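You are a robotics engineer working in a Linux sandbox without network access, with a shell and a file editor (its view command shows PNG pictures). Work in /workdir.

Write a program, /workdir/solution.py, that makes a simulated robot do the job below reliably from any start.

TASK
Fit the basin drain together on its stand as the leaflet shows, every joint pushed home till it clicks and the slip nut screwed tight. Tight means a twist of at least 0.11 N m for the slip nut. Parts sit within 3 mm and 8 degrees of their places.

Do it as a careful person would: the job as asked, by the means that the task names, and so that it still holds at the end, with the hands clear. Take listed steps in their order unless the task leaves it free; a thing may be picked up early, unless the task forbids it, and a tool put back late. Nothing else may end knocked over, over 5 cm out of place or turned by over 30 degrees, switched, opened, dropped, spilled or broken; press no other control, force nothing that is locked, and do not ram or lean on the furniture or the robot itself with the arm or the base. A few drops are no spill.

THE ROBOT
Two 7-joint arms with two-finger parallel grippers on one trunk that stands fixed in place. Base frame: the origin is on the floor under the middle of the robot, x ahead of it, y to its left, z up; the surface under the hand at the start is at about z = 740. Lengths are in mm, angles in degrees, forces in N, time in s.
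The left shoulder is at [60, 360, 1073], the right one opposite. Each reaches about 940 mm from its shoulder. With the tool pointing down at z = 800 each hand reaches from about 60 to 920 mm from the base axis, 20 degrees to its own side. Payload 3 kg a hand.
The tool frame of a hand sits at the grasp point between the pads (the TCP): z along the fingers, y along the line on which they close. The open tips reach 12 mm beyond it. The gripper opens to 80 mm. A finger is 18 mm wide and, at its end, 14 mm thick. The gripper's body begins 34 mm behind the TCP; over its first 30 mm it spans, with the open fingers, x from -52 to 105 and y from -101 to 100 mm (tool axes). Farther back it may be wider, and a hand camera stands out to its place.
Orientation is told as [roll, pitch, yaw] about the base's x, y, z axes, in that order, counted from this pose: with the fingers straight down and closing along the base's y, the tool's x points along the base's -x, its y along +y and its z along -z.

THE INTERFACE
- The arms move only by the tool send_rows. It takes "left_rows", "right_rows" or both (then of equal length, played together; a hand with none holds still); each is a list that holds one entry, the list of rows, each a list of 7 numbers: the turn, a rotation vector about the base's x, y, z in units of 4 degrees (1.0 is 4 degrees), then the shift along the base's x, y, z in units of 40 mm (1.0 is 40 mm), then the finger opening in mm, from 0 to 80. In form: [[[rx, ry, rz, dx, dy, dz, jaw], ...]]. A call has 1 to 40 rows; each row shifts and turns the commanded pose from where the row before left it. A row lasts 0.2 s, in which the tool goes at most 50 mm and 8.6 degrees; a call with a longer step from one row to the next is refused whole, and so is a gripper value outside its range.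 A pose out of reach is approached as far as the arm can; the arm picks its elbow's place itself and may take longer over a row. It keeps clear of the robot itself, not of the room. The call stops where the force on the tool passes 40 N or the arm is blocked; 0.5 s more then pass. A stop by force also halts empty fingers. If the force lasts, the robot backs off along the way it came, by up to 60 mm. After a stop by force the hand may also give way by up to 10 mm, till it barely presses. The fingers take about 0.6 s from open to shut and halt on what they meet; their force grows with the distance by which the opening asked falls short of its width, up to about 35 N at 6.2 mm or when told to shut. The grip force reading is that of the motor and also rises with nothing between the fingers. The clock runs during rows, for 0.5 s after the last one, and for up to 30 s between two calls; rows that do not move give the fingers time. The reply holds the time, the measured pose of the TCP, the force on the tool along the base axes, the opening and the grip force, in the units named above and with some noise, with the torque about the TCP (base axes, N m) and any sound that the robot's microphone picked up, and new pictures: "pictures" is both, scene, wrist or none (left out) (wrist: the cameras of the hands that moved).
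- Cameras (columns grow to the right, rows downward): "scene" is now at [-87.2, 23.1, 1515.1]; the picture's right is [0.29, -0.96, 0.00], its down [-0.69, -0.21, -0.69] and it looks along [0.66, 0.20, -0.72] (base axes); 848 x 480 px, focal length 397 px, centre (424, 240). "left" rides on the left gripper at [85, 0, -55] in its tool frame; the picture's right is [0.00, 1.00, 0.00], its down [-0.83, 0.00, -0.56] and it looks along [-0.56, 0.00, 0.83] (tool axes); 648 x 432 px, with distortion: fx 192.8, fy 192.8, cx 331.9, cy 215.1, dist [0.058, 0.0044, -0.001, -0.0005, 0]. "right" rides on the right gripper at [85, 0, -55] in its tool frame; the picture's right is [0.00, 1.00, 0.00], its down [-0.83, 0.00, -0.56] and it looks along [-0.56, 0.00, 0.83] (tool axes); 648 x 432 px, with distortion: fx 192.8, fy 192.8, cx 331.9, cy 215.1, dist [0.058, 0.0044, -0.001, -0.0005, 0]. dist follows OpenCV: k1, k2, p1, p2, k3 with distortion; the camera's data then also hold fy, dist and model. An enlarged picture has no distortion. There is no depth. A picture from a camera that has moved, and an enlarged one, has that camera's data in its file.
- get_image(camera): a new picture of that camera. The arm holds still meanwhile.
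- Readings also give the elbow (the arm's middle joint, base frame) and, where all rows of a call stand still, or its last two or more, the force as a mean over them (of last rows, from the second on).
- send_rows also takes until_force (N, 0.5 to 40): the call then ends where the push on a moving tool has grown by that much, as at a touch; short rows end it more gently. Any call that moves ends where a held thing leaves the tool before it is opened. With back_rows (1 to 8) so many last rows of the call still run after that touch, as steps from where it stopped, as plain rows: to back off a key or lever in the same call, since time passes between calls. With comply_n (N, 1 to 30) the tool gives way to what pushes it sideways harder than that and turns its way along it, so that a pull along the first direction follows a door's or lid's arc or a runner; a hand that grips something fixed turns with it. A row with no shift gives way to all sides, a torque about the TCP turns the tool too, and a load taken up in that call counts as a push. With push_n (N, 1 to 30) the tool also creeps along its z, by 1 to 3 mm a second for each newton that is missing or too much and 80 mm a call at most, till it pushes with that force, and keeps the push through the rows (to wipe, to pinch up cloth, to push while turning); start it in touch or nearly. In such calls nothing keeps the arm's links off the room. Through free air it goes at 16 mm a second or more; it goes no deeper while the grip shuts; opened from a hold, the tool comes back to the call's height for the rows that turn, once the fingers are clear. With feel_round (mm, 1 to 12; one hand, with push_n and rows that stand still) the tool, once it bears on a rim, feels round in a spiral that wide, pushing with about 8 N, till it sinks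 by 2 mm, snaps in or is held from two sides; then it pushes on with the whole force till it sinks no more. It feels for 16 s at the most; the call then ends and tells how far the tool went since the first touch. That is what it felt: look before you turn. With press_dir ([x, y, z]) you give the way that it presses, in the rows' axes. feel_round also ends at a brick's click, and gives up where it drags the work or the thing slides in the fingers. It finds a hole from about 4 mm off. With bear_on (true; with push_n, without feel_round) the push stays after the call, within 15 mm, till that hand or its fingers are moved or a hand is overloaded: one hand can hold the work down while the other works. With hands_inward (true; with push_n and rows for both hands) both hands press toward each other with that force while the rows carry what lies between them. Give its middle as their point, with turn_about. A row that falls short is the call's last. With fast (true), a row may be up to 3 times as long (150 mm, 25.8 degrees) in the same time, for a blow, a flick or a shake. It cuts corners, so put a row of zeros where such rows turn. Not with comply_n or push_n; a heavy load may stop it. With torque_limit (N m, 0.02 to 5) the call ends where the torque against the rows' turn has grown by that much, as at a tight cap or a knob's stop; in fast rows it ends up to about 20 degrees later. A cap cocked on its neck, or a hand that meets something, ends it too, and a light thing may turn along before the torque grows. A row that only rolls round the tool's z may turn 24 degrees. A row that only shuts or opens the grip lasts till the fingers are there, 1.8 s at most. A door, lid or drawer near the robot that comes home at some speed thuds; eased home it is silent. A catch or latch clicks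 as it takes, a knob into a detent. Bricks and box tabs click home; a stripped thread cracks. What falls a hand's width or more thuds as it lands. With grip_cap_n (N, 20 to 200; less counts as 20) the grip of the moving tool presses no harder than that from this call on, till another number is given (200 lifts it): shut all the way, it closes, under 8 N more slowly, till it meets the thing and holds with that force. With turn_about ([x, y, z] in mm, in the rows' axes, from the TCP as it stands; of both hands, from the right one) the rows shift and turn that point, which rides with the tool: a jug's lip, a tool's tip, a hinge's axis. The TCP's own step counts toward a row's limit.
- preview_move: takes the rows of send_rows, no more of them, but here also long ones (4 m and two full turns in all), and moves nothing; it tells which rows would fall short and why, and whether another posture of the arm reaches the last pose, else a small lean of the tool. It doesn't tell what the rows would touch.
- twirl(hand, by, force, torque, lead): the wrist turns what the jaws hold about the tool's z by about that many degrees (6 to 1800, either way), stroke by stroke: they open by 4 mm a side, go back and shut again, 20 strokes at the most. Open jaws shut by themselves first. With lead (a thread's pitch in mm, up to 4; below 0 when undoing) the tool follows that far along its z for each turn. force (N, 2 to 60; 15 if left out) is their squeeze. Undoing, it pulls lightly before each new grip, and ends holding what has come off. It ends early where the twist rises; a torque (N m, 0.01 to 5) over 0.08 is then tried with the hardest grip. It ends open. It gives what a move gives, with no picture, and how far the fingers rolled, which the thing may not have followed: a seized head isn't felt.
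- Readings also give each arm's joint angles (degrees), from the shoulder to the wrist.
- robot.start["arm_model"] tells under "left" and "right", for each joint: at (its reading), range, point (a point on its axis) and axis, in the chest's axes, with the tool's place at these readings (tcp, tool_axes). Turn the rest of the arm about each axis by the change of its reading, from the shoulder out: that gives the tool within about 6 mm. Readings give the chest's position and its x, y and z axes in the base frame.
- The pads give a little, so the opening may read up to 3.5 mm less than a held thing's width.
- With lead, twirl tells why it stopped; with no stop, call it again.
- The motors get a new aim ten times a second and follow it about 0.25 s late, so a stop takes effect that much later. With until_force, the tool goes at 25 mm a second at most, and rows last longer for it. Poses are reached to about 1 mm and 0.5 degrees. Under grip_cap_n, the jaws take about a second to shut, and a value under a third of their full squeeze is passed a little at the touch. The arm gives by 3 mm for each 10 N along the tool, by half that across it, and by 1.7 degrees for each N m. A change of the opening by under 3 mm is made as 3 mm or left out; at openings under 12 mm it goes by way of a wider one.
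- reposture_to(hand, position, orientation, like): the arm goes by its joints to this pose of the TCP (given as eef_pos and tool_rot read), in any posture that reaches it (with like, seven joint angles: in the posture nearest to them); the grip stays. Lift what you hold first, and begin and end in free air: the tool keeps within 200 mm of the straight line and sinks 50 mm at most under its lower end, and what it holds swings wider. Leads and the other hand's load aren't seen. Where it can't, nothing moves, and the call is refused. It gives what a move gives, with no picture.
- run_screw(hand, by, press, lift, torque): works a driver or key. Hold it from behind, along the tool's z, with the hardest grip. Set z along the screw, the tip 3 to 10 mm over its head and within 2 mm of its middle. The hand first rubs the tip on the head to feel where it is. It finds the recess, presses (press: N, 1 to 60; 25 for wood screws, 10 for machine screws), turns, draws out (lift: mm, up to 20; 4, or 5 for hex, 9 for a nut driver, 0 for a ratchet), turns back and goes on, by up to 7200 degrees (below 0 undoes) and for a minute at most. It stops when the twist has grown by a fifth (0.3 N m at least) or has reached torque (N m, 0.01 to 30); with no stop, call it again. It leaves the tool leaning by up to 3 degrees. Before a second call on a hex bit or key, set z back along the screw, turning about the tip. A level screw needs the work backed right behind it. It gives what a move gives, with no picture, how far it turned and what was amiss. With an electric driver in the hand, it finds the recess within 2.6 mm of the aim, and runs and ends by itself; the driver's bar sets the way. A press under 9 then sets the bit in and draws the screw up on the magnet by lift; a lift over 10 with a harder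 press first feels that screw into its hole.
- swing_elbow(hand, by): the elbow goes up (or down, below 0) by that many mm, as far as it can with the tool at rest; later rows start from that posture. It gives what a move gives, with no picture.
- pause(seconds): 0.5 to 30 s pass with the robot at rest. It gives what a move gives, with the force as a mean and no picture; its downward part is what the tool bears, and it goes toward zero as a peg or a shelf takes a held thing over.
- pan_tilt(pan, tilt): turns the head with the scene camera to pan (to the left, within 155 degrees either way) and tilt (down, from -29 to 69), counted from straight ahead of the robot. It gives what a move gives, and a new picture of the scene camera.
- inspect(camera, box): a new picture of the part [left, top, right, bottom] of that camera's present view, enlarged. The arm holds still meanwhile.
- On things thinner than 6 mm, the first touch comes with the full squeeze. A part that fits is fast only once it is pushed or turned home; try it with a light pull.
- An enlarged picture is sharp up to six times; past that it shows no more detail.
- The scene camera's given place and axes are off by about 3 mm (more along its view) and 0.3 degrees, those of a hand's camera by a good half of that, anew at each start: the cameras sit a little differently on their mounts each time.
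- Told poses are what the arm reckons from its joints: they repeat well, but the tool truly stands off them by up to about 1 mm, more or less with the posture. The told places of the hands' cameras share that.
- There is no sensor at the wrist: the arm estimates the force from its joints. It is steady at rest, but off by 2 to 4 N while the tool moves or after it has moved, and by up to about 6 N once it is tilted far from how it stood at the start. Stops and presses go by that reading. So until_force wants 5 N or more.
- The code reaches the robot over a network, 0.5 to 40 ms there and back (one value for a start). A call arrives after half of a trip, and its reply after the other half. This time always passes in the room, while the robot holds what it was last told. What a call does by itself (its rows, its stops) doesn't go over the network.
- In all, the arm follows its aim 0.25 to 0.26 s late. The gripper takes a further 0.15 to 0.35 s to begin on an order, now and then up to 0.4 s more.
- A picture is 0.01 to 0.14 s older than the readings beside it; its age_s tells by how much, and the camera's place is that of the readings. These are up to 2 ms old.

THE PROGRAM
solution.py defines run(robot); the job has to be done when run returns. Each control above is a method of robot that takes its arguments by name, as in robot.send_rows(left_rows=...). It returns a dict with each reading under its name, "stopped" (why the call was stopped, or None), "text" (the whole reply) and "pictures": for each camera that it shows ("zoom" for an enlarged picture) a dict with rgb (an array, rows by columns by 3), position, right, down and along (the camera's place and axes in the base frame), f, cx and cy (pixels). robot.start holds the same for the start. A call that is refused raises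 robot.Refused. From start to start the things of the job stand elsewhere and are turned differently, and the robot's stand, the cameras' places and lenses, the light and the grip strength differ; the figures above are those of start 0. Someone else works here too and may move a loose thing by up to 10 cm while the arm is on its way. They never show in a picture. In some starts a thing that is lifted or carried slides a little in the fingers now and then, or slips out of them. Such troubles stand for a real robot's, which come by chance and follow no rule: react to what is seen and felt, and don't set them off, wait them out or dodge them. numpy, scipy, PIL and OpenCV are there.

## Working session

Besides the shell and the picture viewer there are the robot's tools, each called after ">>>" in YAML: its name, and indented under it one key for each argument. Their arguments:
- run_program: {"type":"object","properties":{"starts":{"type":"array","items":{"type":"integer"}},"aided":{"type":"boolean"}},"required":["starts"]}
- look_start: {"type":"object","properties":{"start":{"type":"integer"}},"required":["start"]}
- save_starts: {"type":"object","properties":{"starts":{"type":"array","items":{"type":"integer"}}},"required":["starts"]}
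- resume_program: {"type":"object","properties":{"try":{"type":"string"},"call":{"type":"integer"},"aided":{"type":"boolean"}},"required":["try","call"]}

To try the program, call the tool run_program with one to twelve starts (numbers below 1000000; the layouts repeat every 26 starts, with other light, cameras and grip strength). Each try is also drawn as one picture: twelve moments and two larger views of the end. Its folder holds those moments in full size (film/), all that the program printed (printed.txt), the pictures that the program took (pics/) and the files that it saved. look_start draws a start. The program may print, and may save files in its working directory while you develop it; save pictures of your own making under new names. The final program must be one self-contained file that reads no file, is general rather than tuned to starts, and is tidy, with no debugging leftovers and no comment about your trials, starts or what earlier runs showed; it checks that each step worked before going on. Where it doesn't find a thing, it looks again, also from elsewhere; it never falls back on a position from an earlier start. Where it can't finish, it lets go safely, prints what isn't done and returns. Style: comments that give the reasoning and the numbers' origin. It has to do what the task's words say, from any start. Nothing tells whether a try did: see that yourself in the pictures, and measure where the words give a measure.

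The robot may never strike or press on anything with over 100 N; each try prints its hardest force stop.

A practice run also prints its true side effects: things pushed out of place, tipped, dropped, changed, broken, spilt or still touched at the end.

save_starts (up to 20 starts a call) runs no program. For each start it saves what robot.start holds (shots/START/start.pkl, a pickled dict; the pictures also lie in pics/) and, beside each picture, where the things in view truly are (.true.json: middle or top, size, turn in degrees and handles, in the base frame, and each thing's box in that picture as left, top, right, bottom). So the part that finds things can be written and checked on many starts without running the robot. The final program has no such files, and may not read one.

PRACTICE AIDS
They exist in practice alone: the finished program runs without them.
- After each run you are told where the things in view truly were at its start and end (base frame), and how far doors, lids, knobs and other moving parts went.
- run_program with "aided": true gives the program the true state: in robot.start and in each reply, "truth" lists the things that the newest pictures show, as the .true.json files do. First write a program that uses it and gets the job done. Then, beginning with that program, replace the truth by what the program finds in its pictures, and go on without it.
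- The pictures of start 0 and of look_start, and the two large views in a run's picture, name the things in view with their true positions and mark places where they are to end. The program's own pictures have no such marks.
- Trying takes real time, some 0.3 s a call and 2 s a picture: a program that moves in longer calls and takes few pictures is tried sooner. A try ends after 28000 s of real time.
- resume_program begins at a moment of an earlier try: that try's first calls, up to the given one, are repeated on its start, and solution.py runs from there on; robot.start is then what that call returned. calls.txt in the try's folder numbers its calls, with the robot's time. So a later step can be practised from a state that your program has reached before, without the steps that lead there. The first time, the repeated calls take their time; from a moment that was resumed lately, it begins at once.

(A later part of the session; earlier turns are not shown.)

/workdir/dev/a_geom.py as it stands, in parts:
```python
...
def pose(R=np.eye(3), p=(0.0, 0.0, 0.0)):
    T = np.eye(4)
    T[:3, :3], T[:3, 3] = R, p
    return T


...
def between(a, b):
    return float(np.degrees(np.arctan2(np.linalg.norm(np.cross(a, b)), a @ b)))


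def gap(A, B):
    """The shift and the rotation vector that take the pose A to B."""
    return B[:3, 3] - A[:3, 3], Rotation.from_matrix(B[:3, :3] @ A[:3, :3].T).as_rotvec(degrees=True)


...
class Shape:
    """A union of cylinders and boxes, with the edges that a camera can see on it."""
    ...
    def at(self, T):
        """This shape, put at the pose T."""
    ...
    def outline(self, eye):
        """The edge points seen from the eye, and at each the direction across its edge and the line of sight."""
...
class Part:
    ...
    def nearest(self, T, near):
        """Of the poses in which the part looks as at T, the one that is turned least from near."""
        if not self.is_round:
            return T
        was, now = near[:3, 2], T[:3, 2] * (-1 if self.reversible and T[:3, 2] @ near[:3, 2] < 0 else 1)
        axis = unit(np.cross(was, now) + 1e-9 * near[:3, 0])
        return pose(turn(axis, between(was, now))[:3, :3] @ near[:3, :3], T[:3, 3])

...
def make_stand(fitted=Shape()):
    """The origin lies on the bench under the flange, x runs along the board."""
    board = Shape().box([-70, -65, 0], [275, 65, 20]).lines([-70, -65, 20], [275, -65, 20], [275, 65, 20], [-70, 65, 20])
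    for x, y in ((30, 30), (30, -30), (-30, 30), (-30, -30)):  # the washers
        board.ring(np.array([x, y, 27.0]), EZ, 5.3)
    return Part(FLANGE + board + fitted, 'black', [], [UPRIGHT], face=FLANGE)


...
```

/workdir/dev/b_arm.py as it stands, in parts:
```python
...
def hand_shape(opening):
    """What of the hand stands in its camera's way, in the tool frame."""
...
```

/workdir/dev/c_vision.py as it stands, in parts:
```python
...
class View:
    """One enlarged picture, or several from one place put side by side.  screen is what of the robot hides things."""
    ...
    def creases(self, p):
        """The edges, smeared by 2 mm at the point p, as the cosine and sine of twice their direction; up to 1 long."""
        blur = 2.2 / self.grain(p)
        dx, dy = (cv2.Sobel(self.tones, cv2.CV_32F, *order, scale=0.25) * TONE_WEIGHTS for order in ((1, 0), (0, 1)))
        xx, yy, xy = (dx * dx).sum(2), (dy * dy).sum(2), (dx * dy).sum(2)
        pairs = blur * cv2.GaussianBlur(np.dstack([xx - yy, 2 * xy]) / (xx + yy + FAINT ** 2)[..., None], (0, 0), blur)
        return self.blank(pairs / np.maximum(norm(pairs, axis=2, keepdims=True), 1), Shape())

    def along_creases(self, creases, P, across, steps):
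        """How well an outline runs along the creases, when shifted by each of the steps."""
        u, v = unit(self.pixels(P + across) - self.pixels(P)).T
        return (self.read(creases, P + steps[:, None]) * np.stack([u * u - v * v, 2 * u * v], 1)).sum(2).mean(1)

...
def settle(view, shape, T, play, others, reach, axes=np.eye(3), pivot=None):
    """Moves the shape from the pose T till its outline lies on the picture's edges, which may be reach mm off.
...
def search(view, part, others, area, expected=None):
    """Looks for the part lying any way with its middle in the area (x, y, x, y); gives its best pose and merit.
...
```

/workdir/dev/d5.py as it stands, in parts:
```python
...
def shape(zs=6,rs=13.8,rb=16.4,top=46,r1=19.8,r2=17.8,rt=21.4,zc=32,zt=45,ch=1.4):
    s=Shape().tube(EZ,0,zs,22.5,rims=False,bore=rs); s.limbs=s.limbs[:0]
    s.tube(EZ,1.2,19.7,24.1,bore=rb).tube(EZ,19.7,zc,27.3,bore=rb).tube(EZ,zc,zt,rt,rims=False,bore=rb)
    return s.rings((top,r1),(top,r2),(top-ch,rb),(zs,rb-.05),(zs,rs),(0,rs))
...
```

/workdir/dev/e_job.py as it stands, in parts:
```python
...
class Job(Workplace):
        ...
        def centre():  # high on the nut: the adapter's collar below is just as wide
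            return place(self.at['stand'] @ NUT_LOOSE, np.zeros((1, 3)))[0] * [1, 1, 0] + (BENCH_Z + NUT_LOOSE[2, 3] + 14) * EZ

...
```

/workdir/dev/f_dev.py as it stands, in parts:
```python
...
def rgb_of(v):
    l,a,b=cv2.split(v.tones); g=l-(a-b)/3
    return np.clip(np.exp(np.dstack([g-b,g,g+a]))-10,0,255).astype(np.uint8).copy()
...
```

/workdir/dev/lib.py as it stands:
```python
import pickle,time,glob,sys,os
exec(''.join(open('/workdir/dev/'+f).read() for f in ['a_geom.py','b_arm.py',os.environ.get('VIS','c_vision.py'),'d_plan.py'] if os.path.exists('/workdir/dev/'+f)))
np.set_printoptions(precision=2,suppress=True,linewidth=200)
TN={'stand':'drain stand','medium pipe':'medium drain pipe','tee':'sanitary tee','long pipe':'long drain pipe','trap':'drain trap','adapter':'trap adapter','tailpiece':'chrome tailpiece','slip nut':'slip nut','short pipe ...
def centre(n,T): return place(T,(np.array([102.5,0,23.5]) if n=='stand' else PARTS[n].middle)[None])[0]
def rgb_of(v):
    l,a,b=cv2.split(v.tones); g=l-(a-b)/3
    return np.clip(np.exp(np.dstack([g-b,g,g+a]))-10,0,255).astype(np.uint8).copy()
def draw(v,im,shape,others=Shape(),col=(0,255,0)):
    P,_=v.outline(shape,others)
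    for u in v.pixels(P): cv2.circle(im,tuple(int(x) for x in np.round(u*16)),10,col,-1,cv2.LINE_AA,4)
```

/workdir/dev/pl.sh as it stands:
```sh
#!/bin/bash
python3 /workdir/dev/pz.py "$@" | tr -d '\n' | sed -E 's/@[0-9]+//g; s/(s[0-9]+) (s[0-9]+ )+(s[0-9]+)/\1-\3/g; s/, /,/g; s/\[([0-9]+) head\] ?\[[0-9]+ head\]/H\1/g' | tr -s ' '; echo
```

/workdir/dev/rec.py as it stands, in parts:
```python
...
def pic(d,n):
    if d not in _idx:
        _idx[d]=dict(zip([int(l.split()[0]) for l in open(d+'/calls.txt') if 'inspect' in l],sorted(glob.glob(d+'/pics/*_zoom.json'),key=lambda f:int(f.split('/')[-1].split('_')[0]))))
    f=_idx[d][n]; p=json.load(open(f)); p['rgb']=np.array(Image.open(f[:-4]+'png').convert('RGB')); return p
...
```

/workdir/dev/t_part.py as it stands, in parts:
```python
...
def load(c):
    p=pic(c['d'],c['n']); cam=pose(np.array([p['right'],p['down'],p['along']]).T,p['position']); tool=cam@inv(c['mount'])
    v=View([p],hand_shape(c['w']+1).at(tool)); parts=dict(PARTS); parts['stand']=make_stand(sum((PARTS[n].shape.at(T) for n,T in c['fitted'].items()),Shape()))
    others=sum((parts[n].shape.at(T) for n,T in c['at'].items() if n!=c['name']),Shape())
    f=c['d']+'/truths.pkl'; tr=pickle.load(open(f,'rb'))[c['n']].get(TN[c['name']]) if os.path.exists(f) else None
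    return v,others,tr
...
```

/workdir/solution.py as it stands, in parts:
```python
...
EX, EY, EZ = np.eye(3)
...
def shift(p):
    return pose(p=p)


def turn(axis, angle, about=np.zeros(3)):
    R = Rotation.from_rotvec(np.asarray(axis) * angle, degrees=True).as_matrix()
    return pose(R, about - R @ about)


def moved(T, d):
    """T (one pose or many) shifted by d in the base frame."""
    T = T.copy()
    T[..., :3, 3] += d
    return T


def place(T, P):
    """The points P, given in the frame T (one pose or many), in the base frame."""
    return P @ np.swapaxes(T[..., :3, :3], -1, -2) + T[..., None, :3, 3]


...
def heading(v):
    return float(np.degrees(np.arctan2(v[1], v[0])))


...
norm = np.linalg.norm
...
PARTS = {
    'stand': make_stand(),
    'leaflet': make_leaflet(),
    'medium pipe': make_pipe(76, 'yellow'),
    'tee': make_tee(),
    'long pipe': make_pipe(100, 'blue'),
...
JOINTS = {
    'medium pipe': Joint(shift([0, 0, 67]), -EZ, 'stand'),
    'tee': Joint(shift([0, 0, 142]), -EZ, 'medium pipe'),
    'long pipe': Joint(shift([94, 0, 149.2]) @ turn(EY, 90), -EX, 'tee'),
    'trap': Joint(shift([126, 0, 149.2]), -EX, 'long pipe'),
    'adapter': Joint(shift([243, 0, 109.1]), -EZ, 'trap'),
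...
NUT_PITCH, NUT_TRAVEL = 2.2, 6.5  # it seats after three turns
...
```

View /workdir/dev/m.png

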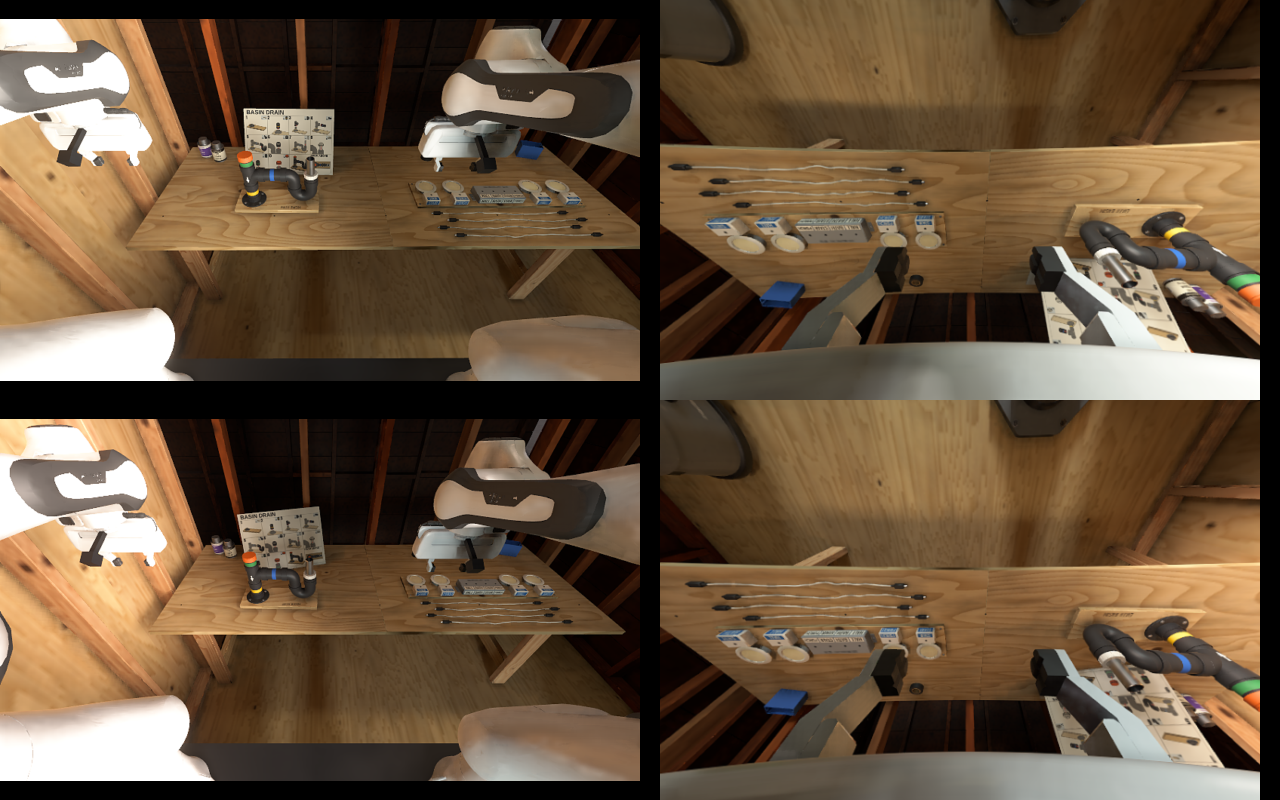

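```bash
cd /workdir/dev; cat pz.py; python3 - <<'E'
import glob,json
from PIL import Image
M=Image.new('RGB',(1280,860))
for k,s in enumerate((180,181)):
    d='/workdir/runs/050_start%d'%s
    fs=sorted(glob.glob(d+'/pics/*_zoom.json'),key=lambda f:int(f.split('/')[-1].split('_')[0]))
    J=[json.load(open(f)) for f in fs]
    # last close view by the right hand = the last look at the nut
    r=[f for f,j in zip(fs,J) if 500<j['position'][0] and j['position'][1]<50 and j['position'][2]<1100][-1]
    M.paste(Image.open(r[:-4]+'png').convert('RGB').resize((640,430)),(0,430*k))
    M.paste(Image.open(fs[-2][:-4]+'png').convert('RGB').resize((640,362)),(640,430*k))
M.save('m2.png')
E
./pl.sh 050_start179 95 420 | cut -c1-5000
```

```text
# pz.py RUN FROM TO [cols cellw] : list the calls and a montage of the zooms with the hand's TCP
import sys,json,glob,numpy as np,cv2
d='/workdir/runs/'+sys.argv[1]; a,b=int(sys.argv[2]),int(sys.argv[3]); cols=int(sys.argv[4]) if len(sys.argv)>4 else 5; w=int(sys.argv[5]) if len(sys.argv)>5 else 280
calls=[l.split() for l in open(d+'/calls.txt')]
ins=[int(c[0]) for c in calls if c[3]=='inspect']; fs=dict(zip(ins,sorted(glob.glob(d+'/pics/*_zoom.json'),key=lambda f:int(f.split('/')[-1].split('_')[0]))))
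M=np.array([[0,1,0],[-0.83,0,-0.56],[-0.56,0,0.83]]); cells=[]; out=[]
for c in calls:
    n=int(c[0])
    if not a<=n<=b: continue
    if n not in fs: out.append('%s%d@%.0f'%(c[3][0],n,float(c[1]))); continue
    p=json.load(open(fs[n])); R=np.array([p['right'],p['down'],p['along']]).T@M; t=np.array(p['position'])-R@[85,0,-55]
    lab='head' if p['position'][2]>1400 and p['position'][0]<100 else '%s z%s'%(t.round().astype(int).tolist(),R[:,2].round(1).tolist())
    out.append('\n[%d %s]'%(n,lab)); im=cv2.imread(fs[n][:-4]+'png'); h=int(w*0.72); k=min(w/im.shape[1],h/im.shape[0]); im=cv2.resize(im,None,fx=k,fy=k,interpolation=cv2.INTER_AREA)
    cell=np.zeros((h,w,3),np.uint8); cell[:im.shape[0],:im.shape[1]]=im[:h,:w]; cv2.putText(cell,str(n),(3,14),0,0.5,(0,255,255),1); cells.append(cell)
print(' '.join(out))
if cells:
    cells+=[cells[0]*0]*(-len(cells)%cols); cv2.imwrite('/workdir/dev/m.png',np.vstack([np.hstack(cells[i:i+cols]) for i in range(0,len(cells),cols)]))
s95-s102 r103 r104 r105 H106 s108 r109 r110 [111 [732,439,930] z[0.0,0.0,-1.0]] s112-s115 [116 [732,442,884] z[0.0,0.0,-1.0]] r117 r118 r119 r120 [121 [799,320,997] z[-0.0,0.0,-1.0]] [122 [799,320,996] z[-0.0,0.0,-1.0]] [123 [799,320,996] z[-0.0,0.0,-1.0]] s124 [125 [754,283,971] z[0.0,0.0,-1.0]] s126-s133 r134 r135 H136 s138 r139 r140 [141 [613,24,840] z[-0.2,-0.5,-0.9]] s142-s145 [146 [602,-18,805] z[-0.2,-0.5,-0.9]] r147 r148 r149 r150 s151 r152 r153 [154 [756,307,1014] z[-0.0,-0.3,-1.0]] s155-s158 r159 r160 r161 r162 r163 r164 r165 r166 s167 s168 r169 r170 r171 r172 H173 s175 r176 r177 [178 [835,37,866] z[0.8,0.2,-0.6]] s179-s184 r185 r186 r187 H188 r190 r191 [192 [860,100,871] z[0.7,0.4,-0.6]] s193-s199 r200 r201 H202 r204 r205 [206 [803,-4,860] z[0.8,0.2,-0.6]] s207-s213 r214 r215 r216 H217 r219 [220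 [601,230,1122] z[0.0,0.0,-1.0]] r221 r222 r223 [224 [874,132,870] z[0.7,0.4,-0.6]] s225-s230 r231 r232 r233 H234 r236 [237 [601,230,1121] z[0.0,-0.0,-1.0]] r238 r239 r240 [241 [812,24,855] z[0.7,0.4,-0.6]] s242-s247 r248 r249 r250 r251 H252 r254 r255 [256 [838,60,863] z[0.7,0.4,-0.6]] s257-s264 r265 r266 r267 H268 r270 [271 [601,230,1121] z[0.0,0.0,-1.0]] r272 H273 r275 r276 r277 [278 [852,78,878] z[0.6,0.2,-0.7]] s279-s284 r285 r286 r287 H288 r290 r291 [292 [839,89,869] z[0.6,0.3,-0.7]] s293-s298 r299 r300 r301 r302 H303 r305 r306 [307 [845,97,869] z[0.6,0.3,-0.7]] s308-s313 r314 r315 r316 H317 r319 r320 [321 [858,150,885] z[0.3,0.4,-0.9]] s322-s327 r328 r329 r330 H331 r333 r334 [335 [852,122,870] z[0.5,0.5,-0.7]] s336-s342 r343 r344 r345 H346 r348 [349 [601,229,1121] z[0.0,-0.0,-1.0]] r350 r351 [352 [600,-90,1120] z[0.0,-0.0,-1.0]] r353 r354 [355 [601,540,1121] z[0.0,-0.0,-1.0]] r356 r357 r358 r359 [360 [859,208,878] z[0.3,0.6,-0.7]] s361-s367 r368 r369 r370 H371 H373 r375 r376 [377 [835,124,872] z[0.4,0.4,-0.9]] s378-s384 r385 r386 r387 H388 r390 r391 [392 [852,130,864] z[0.5,0.5,-0.7]] s393-s400 r401 r402 r403 H404 r406 r407 [408 [849,260,888] z[-0.0,-0.0,-1.0]] s409-s414 r415 r416 H417 s419 r420
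```

View /workdir/dev/m2.png

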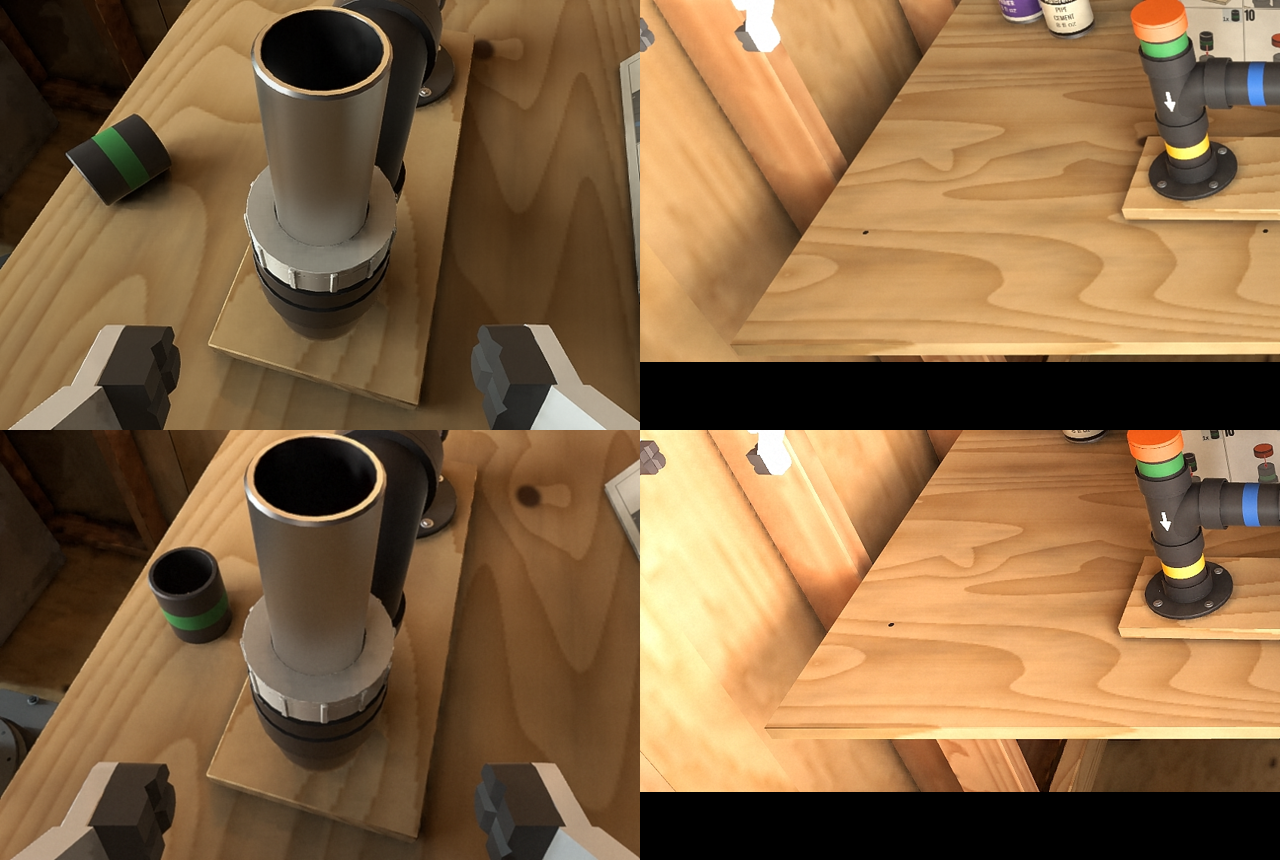

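>>> run_program:
  starts: [182,183,184,186,187,188]

```text
start 182: the program ran to its end; ended at 871 s after 485 calls; force stops 0; side effects: none; picture: runs/051_start182/film.png
truly, at the start (base frame, mm): drain stand middle [722.0, 189.0, 763.0], turned -89.0 degrees; chrome tailpiece middle [613.0, 569.0, 795.0], turned 152.0 degrees; medium drain pipe middle [693.0, 446.0, 764.0], turned 127.0 degrees; sanitary tee middle [831.0, 504.0, 768.0], turned -106.0 degrees; long drain pipe middle [575.0, -45.0, 764.0], turned 169.0 degrees; drain trap middle [719.0, -99.0, 769.0], turned 179.0 degrees; trap adapter middle [595.0, 286.0, 763.0], turned 104.0 degrees; slip nut middle [600.0, 382.0, 748.0], turned 31.0 degrees; short drain pipe middle [591.0, 70.0, 764.0], turned 52.0 degrees; test cap middle [586.0, 498.0, 750.0], turned -79.0 degrees
truly, at the end (base frame, mm): drain stand middle [724.0, 194.0, 763.0], turned -90.0 degrees; chrome tailpiece middle [724.0, 52.0, 910.0], turned 104.0 degrees; medium drain pipe middle [723.0, 296.0, 807.0], turned 135.0 degrees; sanitary tee middle [723.0, 280.0, 882.0], turned -90.0 degrees; long drain pipe middle [724.0, 202.0, 889.0], turned -180.0 degrees; drain trap middle [724.0, 97.0, 839.0], turned 14.0 degrees; trap adapter middle [724.0, 52.0, 872.0], turned -46.0 degrees; slip nut middle [724.0, 52.0, 891.0], turned -133.0 degrees; short drain pipe middle [723.0, 296.0, 948.0], turned 71.0 degrees; test cap middle [723.0, 296.0, 971.0], turned -40.0 degrees

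start 183: the program ran to its end; ended at 1171 s after 666 calls; force stops 0; side effects: none; picture: runs/051_start183/film.png
truly, at the start (base frame, mm): drain stand middle [754.0, 287.0, 763.0], turned -84.0 degrees; chrome tailpiece middle [588.0, 522.0, 795.0], turned 72.0 degrees; medium drain pipe middle [693.0, 536.0, 764.0], turned -23.0 degrees; sanitary tee middle [808.0, 553.0, 768.0], turned -36.0 degrees; long drain pipe middle [582.0, 30.0, 764.0], turned -136.0 degrees; drain trap middle [774.0, -23.0, 769.0], turned -175.0 degrees; trap adapter middle [571.0, 360.0, 763.0], turned -67.0 degrees; slip nut middle [654.0, 679.0, 748.0], turned -38.0 degrees; short drain pipe middle [577.0, 166.0, 764.0], turned 102.0 degrees; test cap middle [766.0, 724.0, 750.0], turned 80.0 degrees
truly, at the end (base frame, mm): 
Setback: the part slipped out of the fingers.
Setback: the part slipped out of the fingers.
Setback: the part slipped out of the fingers.
Setback: the part slipped out of the fingers.
Setback: the trap is not where it was.

start 184: the program ran to its end; ended at 892 s after 492 calls; force stops 0; side effects: none; picture: runs/051_start184/film.png
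truly, at the start (base frame, mm): drain stand middle [751.0, 185.0, 763.0], turned -87.0 degrees; chrome tailpiece middle [582.0, 522.0, 795.0], turned -103.0 degrees; medium drain pipe middle [551.0, 190.0, 764.0], turned -167.0 degrees; sanitary tee middle [700.0, 478.0, 768.0], turned 165.0 degrees; long drain pipe middle [597.0, 23.0, 764.0], turned 22.0 degrees; drain trap middle [746.0, -133.0, 769.0], turned -178.0 degrees; trap adapter middle [612.0, 296.0, 763.0], turned 156.0 degrees; slip nut middle [590.0, 386.0, 748.0], turned -119.0 degrees; short drain pipe middle [606.0, -108.0, 764.0], turned 163.0 degrees; test cap middle [604.0, 630.0, 750.0], turned -135.0 degrees; lead plug middle [617.0, -480.0, 746.0], turned -90.0 degrees
truly, at the end (base frame, mm): drain stand middle [751.0, 188.0, 763.0], turned -88.0 degrees; chrome tailpiece middle [755.0, 46.0, 910.0], turned -40.0 degrees; medium drain pipe middle [747.0, 290.0, 807.0], turned 63.0 degrees; sanitary tee middle [747.0, 273.0, 882.0], turned -88.0 degrees; long drain pipe middle [750.0, 196.0, 889.0], turned -178.0 degrees; drain trap middle [753.0, 91.0, 839.0], turned 139.0 degrees; trap adapter middle [755.0, 46.0, 872.0], turned 142.0 degrees; slip nut middle [755.0, 46.0, 891.0], turned -28.0 degrees; short drain pipe middle [747.0, 290.0, 948.0], turned 92.0 degrees; test cap middle [747.0, 290.0, 971.0], turned -28.0 degrees

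start 186: the program ran to its end; ended at 965 s after 533 calls; force stops 0; side effects: none; picture: runs/051_start186/film.png
truly, at the start (base frame, mm): drain stand middle [744.0, 171.0, 763.0], turned -88.0 degrees; chrome tailpiece middle [765.0, 448.0, 795.0], turned -174.0 degrees; medium drain pipe middle [663.0, 556.0, 764.0], turned 147.0 degrees; sanitary tee middle [872.0, 476.0, 768.0], turned 109.0 degrees; long drain pipe middle [577.0, -93.0, 764.0], turned 128.0 degrees; drain trap middle [732.0, -144.0, 769.0], turned -176.0 degrees; trap adapter middle [596.0, 291.0, 763.0], turned 117.0 degrees; slip nut middle [626.0, 398.0, 748.0], turned 145.0 degrees; short drain pipe middle [594.0, 47.0, 764.0], turned 102.0 degrees; test cap middle [575.0, 542.0, 750.0], turned -84.0 degrees
truly, at the end (base frame, mm): drain stand middle [745.0, 174.0, 763.0], turned -87.0 degrees; chrome tailpiece middle [750.0, 32.0, 910.0], turned 98.0 degrees; medium drain pipe middle [740.0, 276.0, 807.0], turned 63.0 degrees; sanitary tee middle [741.0, 259.0, 882.0], turned -88.0 degrees; long drain pipe middle [744.0, 182.0, 889.0], turned -178.0 degrees; drain trap middle [748.0, 77.0, 839.0], turned 112.0 degrees; trap adapter middle [750.0, 32.0, 872.0], turned -13.0 degrees; slip nut middle [750.0, 32.0, 891.0], turned 165.0 degrees; short drain pipe middle [740.0, 276.0, 948.0], turned 78.0 degrees; test cap middle [740.0, 276.0, 971.0], turned 54.0 degrees
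Setback: the tee is not where it was.

start 187: the program ran to its end; ended at 948 s after 530 calls; force stops 0; side effects: none; picture: runs/051_start187/film.png
truly, at the start (base frame, mm): drain stand middle [735.0, 179.0, 763.0], turned -84.0 degrees; chrome tailpiece middle [776.0, 403.0, 795.0], turned 110.0 degrees; medium drain pipe middle [594.0, 553.0, 764.0], turned -174.0 degrees; sanitary tee middle [703.0, 489.0, 768.0], turned 96.0 degrees; long drain pipe middle [584.0, -119.0, 764.0], turned 33.0 degrees; drain trap middle [730.0, -130.0, 769.0], turned -178.0 degrees; trap adapter middle [590.0, 191.0, 763.0], turned -56.0 degrees; slip nut middle [591.0, 326.0, 748.0], turned -67.0 degrees; short drain pipe middle [596.0, 52.0, 764.0], turned 76.0 degrees; test cap middle [696.0, 620.0, 750.0], turned -13.0 degrees
truly, at the end (base frame, mm): 
Setback: the fingers did not close on the part.

start 188: the program ran to its end; ended at 997 s after 562 calls; force stops 0; side effects: none; picture: runs/051_start188/film.png
truly, at the start (base frame, mm): drain stand middle [743.0, 175.0, 763.0], turned -94.0 degrees; chrome tailpiece middle [751.0, 483.0, 795.0], turned -68.0 degrees; medium drain pipe middle [597.0, 305.0, 764.0], turned 35.0 degrees; sanitary tee middle [865.0, 442.0, 768.0], turned 87.0 degrees; long drain pipe middle [572.0, 58.0, 764.0], turned 29.0 degrees; drain trap middle [745.0, -111.0, 769.0], turned 171.0 degrees; trap adapter middle [599.0, 173.0, 763.0], turned -102.0 degrees; slip nut middle [656.0, 407.0, 748.0], turned 84.0 degrees; short drain pipe middle [576.0, -42.0, 764.0], turned 43.0 degrees; test cap middle [562.0, 443.0, 750.0], turned -141.0 degrees
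truly, at the end (base frame, mm): drain stand middle [740.0, 174.0, 763.0], turned -95.0 degrees; chrome tailpiece middle [728.0, 33.0, 910.0], turned -162.0 degrees; medium drain pipe middle [749.0, 276.0, 807.0], turned 101.0 degrees; sanitary tee middle [747.0, 259.0, 882.0], turned -95.0 degrees; long drain pipe middle [741.0, 182.0, 889.0], turned 175.0 degrees; drain trap middle [732.0, 77.0, 839.0], turned 10.0 degrees; trap adapter middle [729.0, 33.0, 872.0], turned -90.0 degrees; slip nut middle [728.0, 33.0, 891.0], turned 78.0 degrees; short drain pipe middle [749.0, 276.0, 948.0], turned 86.0 degrees; test cap middle [749.0, 276.0, 971.0], turned -71.0 degrees
```

```bash
cd /workdir/dev; cmp ../solution.py final_v3.py && echo same; python3 - <<'E'
import glob,json
from PIL import Image
M=Image.new('RGB',(1500,1400))
for k,s in enumerate((183,187)):
    d='/workdir/runs/051_start%d'%s
    fs=sorted(glob.glob(d+'/pics/*_zoom.json'),key=lambda f:int(f.split('/')[-1].split('_')[0]))
    J=[json.load(open(f)) for f in fs]
    r=[f for f,j in zip(fs,J) if 500<j['position'][0] and j['position'][1]<150 and j['position'][2]<1100][-1]
    M.paste(Image.open(d+'/film.png').crop((0,600,1280,1000)).resize((1152,360)),(0,700*k))
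    M.paste(Image.open(r[:-4]+'png').convert('RGB').resize((500,336)),(0,700*k+360))
    M.paste(Image.open(fs[-2][:-4]+'png').convert('RGB').resize((500,283)),(500,700*k+360))
    M.paste(Image.open(fs[-1][:-4]+'png').convert('RGB').resize((500,283)),(1000,700*k+360))
M.save('m.png')
E
cat > meas.py <<'E'
from lib import *
# reported end places: stand (x,y,yaw), then medium, tee, long, trap, adapter, tailpiece, nut, short, cap
E={178:((755,185,-87),[(748,288,807),(749,271,882),(754,194,889),(760,89,839),(763,44,872),(763,44,910),(763,44,891),(748,288,948),(748,288,971)]),
179:((769,178,-83),[(756,279,807),(758,263,882),(767,186,889),(780,81,839),(786,37,872),(786,37,910),(786,37,891),(756,279,948),(756,279,971)]),
182:((724,194,-90),[(723,296,807),(723,280,882),(724,202,889),(724,97,839),(724,52,872),(724,52,910),(724,52,891),(723,296,948),(723,296,971)]),
184:((751,188,-88),[(747,290,807),(747,273,882),(750,196,889),(753,91,839),(755,46,872),(755,46,910),(755,46,891),(747,290,948),(747,290,971)]),
186:((745,174,-87),[(740,276,807),(741,259,882),(744,182,889),(748,77,839),(750,32,872),(750,32,910),(750,32,891),(740,276,948),(740,276,971)]),
188:((740,174,-95),[(749,276,807),(747,259,882),(741,182,889),(732,77,839),(729,33,872),(728,33,910),(728,33,891),(749,276,948),(749,276,971)])}
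for s,((x,y,yaw),P) in E.items():
    P=np.array(P,float); a=heading(np.array([x,y])-P[0,:2]); T=shift([*P[0,:2],740])@turn(EZ,(a+yaw)/2)
    d=[norm(p-place(T@(J.rest if n!='slip nut' else moved(J.rest,-NUT_TRAVEL*EZ)),PARTS[n].middle[None])[0]) for p,(n,J) in zip(P,JOINTS.items())]
    print(s,np.round(d,1))
E
python3 meas.py
```

```text
same
178 [0.  0.5 0.4 1.5 1.5 1.5 1.5 0.  0.2]
179 [0.  1.4 0.8 1.8 1.  1.  1.  0.  0.2]
182 [0.  1.5 0.6 1.1 1.  1.  1.1 0.  0.2]
184 [0.  0.8 0.5 1.8 1.5 1.5 1.6 0.  0.2]
186 [0.  0.5 0.8 2.4 2.7 2.7 2.7 0.  0.2]
188 [0.  0.7 0.5 1.9 1.6 1.  1.  0.  0.2]
```

View /workdir/dev/m.png

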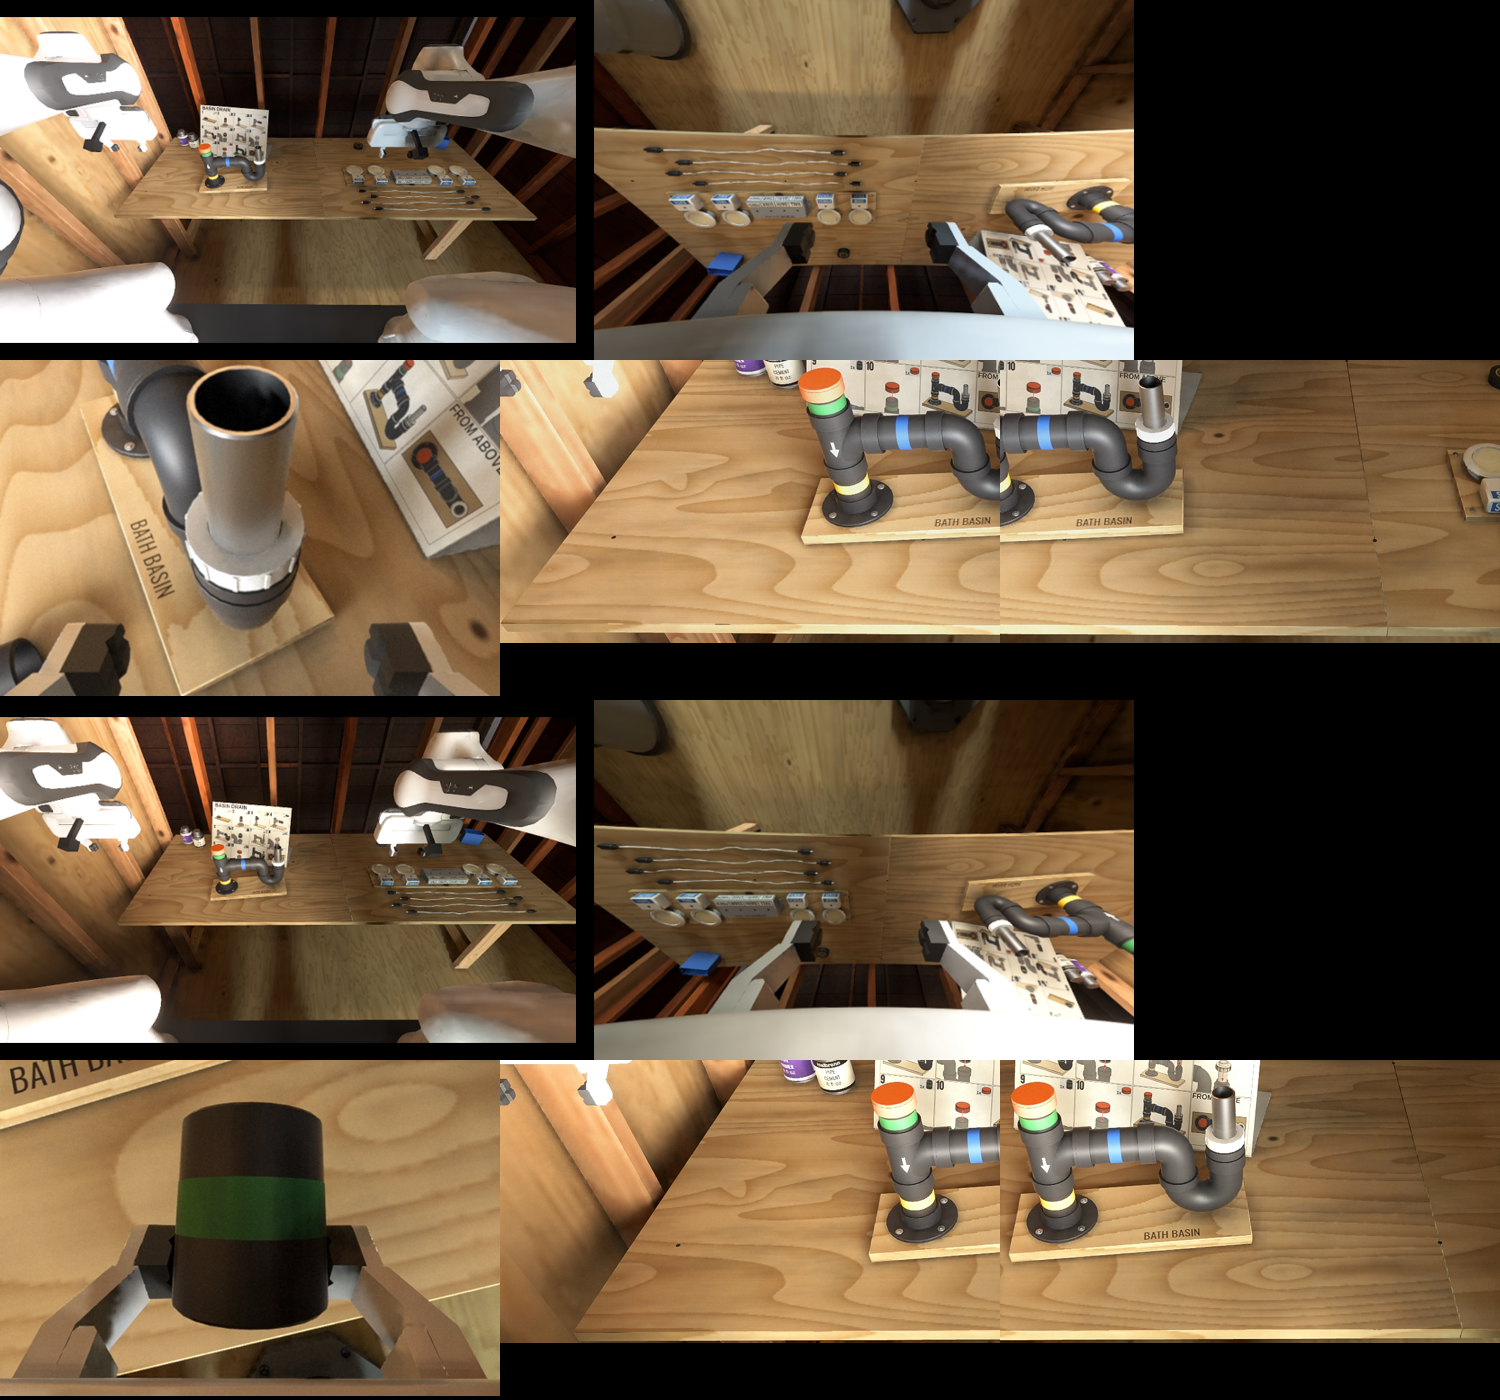

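```bash
cd /workdir/dev; cat > meas2.py <<'E'
from rec import *
for d in sorted(glob.glob('/workdir/runs/05[01]_*')):
    ins=[int(l.split()[0]) for l in open(d+'/calls.txt') if 'inspect' in l]
    v=View([pic(d,n) for n in ins[-2:]])
    seats={n:(J.rest if n!='slip nut' else moved(J.rest,-NUT_TRAVEL*EZ)) for n,J in JOINTS.items()}
    whole=lambda *but: sum((PARTS[n].shape.at(T) for n,T in seats.items() if n not in but),Shape())
    T,m=search(v,make_stand(whole()),Shape(),(650,200,850,460))
    T=settle(v,make_stand(whole()).shape,T,(10,10,10,0.5,0.5,2),Shape(),5.0)[0]
    S,e=settle(v,PARTS['stand'].shape,T,(1,1,1,0.05,0.05,2),whole().at(T),3.0)   # the bare stand by its own edges
    out=[];ang=[]
    for n in JOINTS:
        P=PARTS[n]; piv=centre(n,S@seats[n])
        F,ee=settle(v,P.shape,T@seats[n],(3,3,3,3,3,3),(whole(n)+PARTS['stand'].shape).at(T),3.0,pivot=piv)
        out.append(norm(centre(n,F)-piv)); ang.append(norm(gap(P.nearest(F,S@seats[n]),S@seats[n])[1]))
    print(d[-3:],'stand e%.2f'%e,'mm',np.round(out,1),'deg max %.1f'%max(ang))
E
python3 meas2.py
```

```text
178 stand e0.68 mm [1.8 0.5 1.  2.  2.5 2.6 2.5 2.2 1.6] deg max 2.5
179 stand e0.58 mm [2.1 0.8 1.6 2.4 3.7 3.5 4.4 2.2 0.9] deg max 4.2
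180 stand e0.70 mm [2.1 1.3 1.6 2.6 2.6 2.9 3.1 2.1 1.6] deg max 3.8
181 stand e0.73 mm [1.2 0.9 1.6 2.9 3.8 3.8 4.4 1.7 1.1] deg max 2.4
182 stand e0.71 mm [1.6 1.5 0.8 1.1 1.6 1.6 2.3 1.8 1.5] deg max 3.2
183 stand e0.70 mm [1.2 1.8 0.7 1.1 1.4 1.2 1.5 1.6 1.2] deg max 2.1
184 stand e0.72 mm [1.7 0.9 1.  2.3 2.5 2.7 3.2 1.9 0.9] deg max 2.9
186 stand e0.74 mm [1.8 0.3 1.6 3.4 3.4 2.9 3.9 2.  1.3] deg max 3.1
187 stand e0.75 mm [1.8 0.5 1.3 2.1 2.3 2.2 2.7 2.1 1.2] deg max 2.2
188 stand e0.66 mm [0.9 1.8 1.  1.  1.9 2.3 2.2 1.1 0.6] deg max 2.3
```

```bash
cd /workdir/dev; cat > ../solution.py <<'E'
def run(robot):
    r = robot.get_image(camera='scene')
    for t in r.get('truth') or []:
        if any(w in t['name'] for w in ('drain', 'tee', 'adapter', 'tailpiece', 'nut', 'cap')):
            print(t['name'], t['centre'], t['yaw'], t['tilt'])
E
for r in 050_start180 050_start181 051_start183 051_start187; do tail -1 ../runs/$r/calls.txt; done
```

```text
509 902.2 s inspect
471 859.4 s inspect
666 1171.4 s inspect
530 947.8 s inspect
```

>>> resume_program:
  try: "050_start181"
  call: 471
  aided: true

```text
start 181: the program ran to its end; ended at 859 s after 1 calls; force stops 0; side effects: none; picture: runs/052_start181/film.png
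truly, at the start (base frame, mm): drain stand middle [775.0, 188.0, 763.0], turned -90.0 degrees; chrome tailpiece middle [894.0, 567.0, 795.0], turned 139.0 degrees; medium drain pipe middle [643.0, 315.0, 764.0], turned 168.0 degrees; sanitary tee middle [863.0, 452.0, 768.0], turned -113.0 degrees; long drain pipe middle [630.0, 55.0, 764.0], turned -135.0 degrees; drain trap middle [720.0, -109.0, 769.0], turned 164.0 degrees; trap adapter middle [668.0, 200.0, 763.0], turned 90.0 degrees; slip nut middle [668.0, 433.0, 748.0], turned 125.0 degrees; short drain pipe middle [650.0, 135.0, 769.0], turned -90.0 degrees; test cap middle [706.0, 526.0, 750.0], turned -19.0 degrees
truly, at the end (base frame, mm):
```

```bash
cd /workdir/dev; cat > ../solution.py <<'E'
def run(robot):
    seen = {}
    replies = [robot.start, robot.pan_tilt(pan=16, tilt=40), robot.get_image(camera='right'), robot.get_image(camera='left'),
               robot.inspect(camera='scene', box=[250, 100, 600, 330]), robot.get_image(camera='scene')]
    print([len(r.get('truth') or []) for r in replies], [k for k in replies[1] if 'tru' in k])
    for r in replies:
        for t in r.get('truth') or []:
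            seen[t['name']] = t
    for n, t in seen.items():
        if any(w in n for w in ('drain', 'tee', 'adapter', 'tailpiece', 'nut', 'cap')):
            print(n, t['centre'], t['yaw'], t['tilt'])
E
```

```text
(no output)
```

>>> resume_program:
  try: "050_start181"
  call: 471
  aided: true

```text
start 181: the program ran to its end; ended at 861 s after 5 calls; force stops 0; side effects: none; picture: runs/053_start181/film.png
truly, at the start (base frame, mm): drain stand middle [775.0, 188.0, 763.0], turned -90.0 degrees; chrome tailpiece middle [894.0, 567.0, 795.0], turned 139.0 degrees; medium drain pipe middle [643.0, 315.0, 764.0], turned 168.0 degrees; sanitary tee middle [863.0, 452.0, 768.0], turned -113.0 degrees; long drain pipe middle [630.0, 55.0, 764.0], turned -135.0 degrees; drain trap middle [720.0, -109.0, 769.0], turned 164.0 degrees; trap adapter middle [668.0, 200.0, 763.0], turned 90.0 degrees; slip nut middle [668.0, 433.0, 748.0], turned 125.0 degrees; short drain pipe middle [650.0, 135.0, 769.0], turned -90.0 degrees; test cap middle [706.0, 526.0, 750.0], turned -19.0 degrees
truly, at the end (base frame, mm): 
[0, 0, 0, 0, 0, 0] ['truth']
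```

```bash
cd /workdir/dev; cp final_v3.py ../solution.py
```

```text
(no output)
```

```bash
cd /workdir/dev; cat > meas3.py <<'E'
from rec import *
seats={n:(J.rest if n!='slip nut' else moved(J.rest,-NUT_TRAVEL*EZ)) for n,J in JOINTS.items()}
def whole(names): return sum((PARTS[n].shape.at(seats[n]) for n in names),Shape())
M=np.array([[0,1,0],[-0.83,0,-0.56],[-0.56,0,0.83]]); ims=[]
for d in sorted(glob.glob('/workdir/runs/05[01]_*')):
    ins=[int(l.split()[0]) for l in open(d+'/calls.txt') if 'inspect' in l]
    v=View([pic(d,n) for n in ins[-2:]]); A=make_stand(whole(JOINTS))
    T0=search(v,A,Shape(),(650,200,850,460))[0]; nut=place(T0,seats['slip nut'][None,:3,3])[0]
    best=None
    for n in ins[::-1][:24]:
        p=pic(d,n); R=np.array([p['right'],p['down'],p['along']]).T@M; tool=pose(R,np.array(p['position'])-R@[85,0,-55])
        if norm(place(tool,85*EZ[None])[0]-nut)<45 and abs(R[2,2])<0.5: best=n; break
    v=View([p],hand_shape(73).at(tool)); names=list(JOINTS)[:7]; A=make_stand(whole(names))
    slides=np.mgrid[-24:25:2.0,-24:25:2.0,-6:7:3].reshape(3,-1).T; P,ac=v.outline(A.shape.at(T0),Shape())
    T=moved(T0,slides[v.along_creases(v.creases(nut),P,ac,slides).argmax()])
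    T,e0=settle(v,A.shape,T,(10,10,4,0.3,0.3,3),Shape(),6.0,pivot=nut)
    S,e=settle(v,PARTS['stand'].shape,T,(4,4,0.3,0.05,0.05,2),whole(names).at(T),5.0,pivot=nut)
    im=rgb_of(v); draw(v,im,PARTS['stand'].shape.at(S),whole(names).at(T)); out=[]
    for n in ('adapter','slip nut','tailpiece'):
        Pt=PARTS[n]; F,ee=settle(v,Pt.shape,T@seats[n],(3,3,2,2,2,2),(whole([k for k in names if k!=n])+PARTS['stand'].shape).at(T),4.0,pivot=centre(n,T@seats[n]))
        dd=S[:3,:3].T@(centre(n,F)-centre(n,S@seats[n])); out.append('%s %s %.1fmm %.1fdeg'%(n[:4],dd.round(1),norm(dd),between(F[:3,2],EZ))); draw(v,im,Pt.shape.at(F),Shape(),(255,0,255))
    print(d[-3:],best,'e%.2f'%e,' | '.join(out)); ims.append(cv2.resize(im,(400,270)))
ims+=[ims[0]*0]*2; cv2.imwrite('m.png',np.vstack([np.hstack(ims[i:i+4]) for i in (0,4,8)]))
E
python3 meas3.py
```

```text
178 481 e0.75 adap [ 1.  -0.4  1. ] 1.4mm 1.2deg | slip [ 1.  -0.2  1.1] 1.5mm 0.4deg | tail [0.9 0.1 0.5] 1.1mm 0.5deg
179 826 e0.70 adap [ 0.6 -0.2  0.6] 0.9mm 1.3deg | slip [ 0.7 -0.5  0.8] 1.1mm 1.0deg | tail [ 0.6 -0.1  0.4] 0.7mm 0.3deg
180 434 e0.77 adap [ 0.6  0.  -0. ] 0.6mm 1.5deg | slip [ 0.6 -0.1  0.7] 1.0mm 0.7deg | tail [0.7 0.1 0.5] 0.9mm 0.1deg
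181 401 e0.72 adap [ 0.6 -0.1  0.3] 0.7mm 1.5deg | slip [ 0.7 -0.2  0.8] 1.1mm 0.9deg | tail [ 0.5 -0.2  0.3] 0.6mm 0.5deg
182 413 e0.65 adap [0.2 0.6 0.3] 0.7mm 1.2deg | slip [0.4 0.6 0.9] 1.2mm 0.9deg | tail [-0.2  0.2 -0.1] 0.3mm 0.6deg
183 586 e0.58 adap [ 0.3 -0.2  0.6] 0.7mm 2.0deg | slip [0.2 0.4 0.5] 0.6mm 2.1deg | tail [ 0.4 -0.1 -0.1] 0.4mm 1.1deg
184 414 e0.77 adap [0.7 0.  0.3] 0.7mm 1.8deg | slip [ 0.7 -0.   1. ] 1.2mm 0.7deg | tail [0.9 0.1 0.7] 1.1mm 0.3deg
186 459 e0.73 adap [ 0.8 -0.3  0.6] 1.0mm 1.5deg | slip [ 0.8 -0.4  0.8] 1.2mm 0.9deg | tail [0.9 0.  0.2] 0.9mm 0.4deg
187 455 e0.78 adap [0.8 0.3 0.9] 1.2mm 1.6deg | slip [0.5 0.2 0.7] 0.9mm 1.1deg | tail [0.7 0.2 0.6] 1.0mm 0.4deg
188 474 e0.65 adap [-1.1  0.3  0.1] 1.2mm 1.4deg | slip [-1.   0.3  0.6] 1.2mm 1.0deg | tail [-1.3  0.1 -0.6] 1.4mm 0.7deg
```

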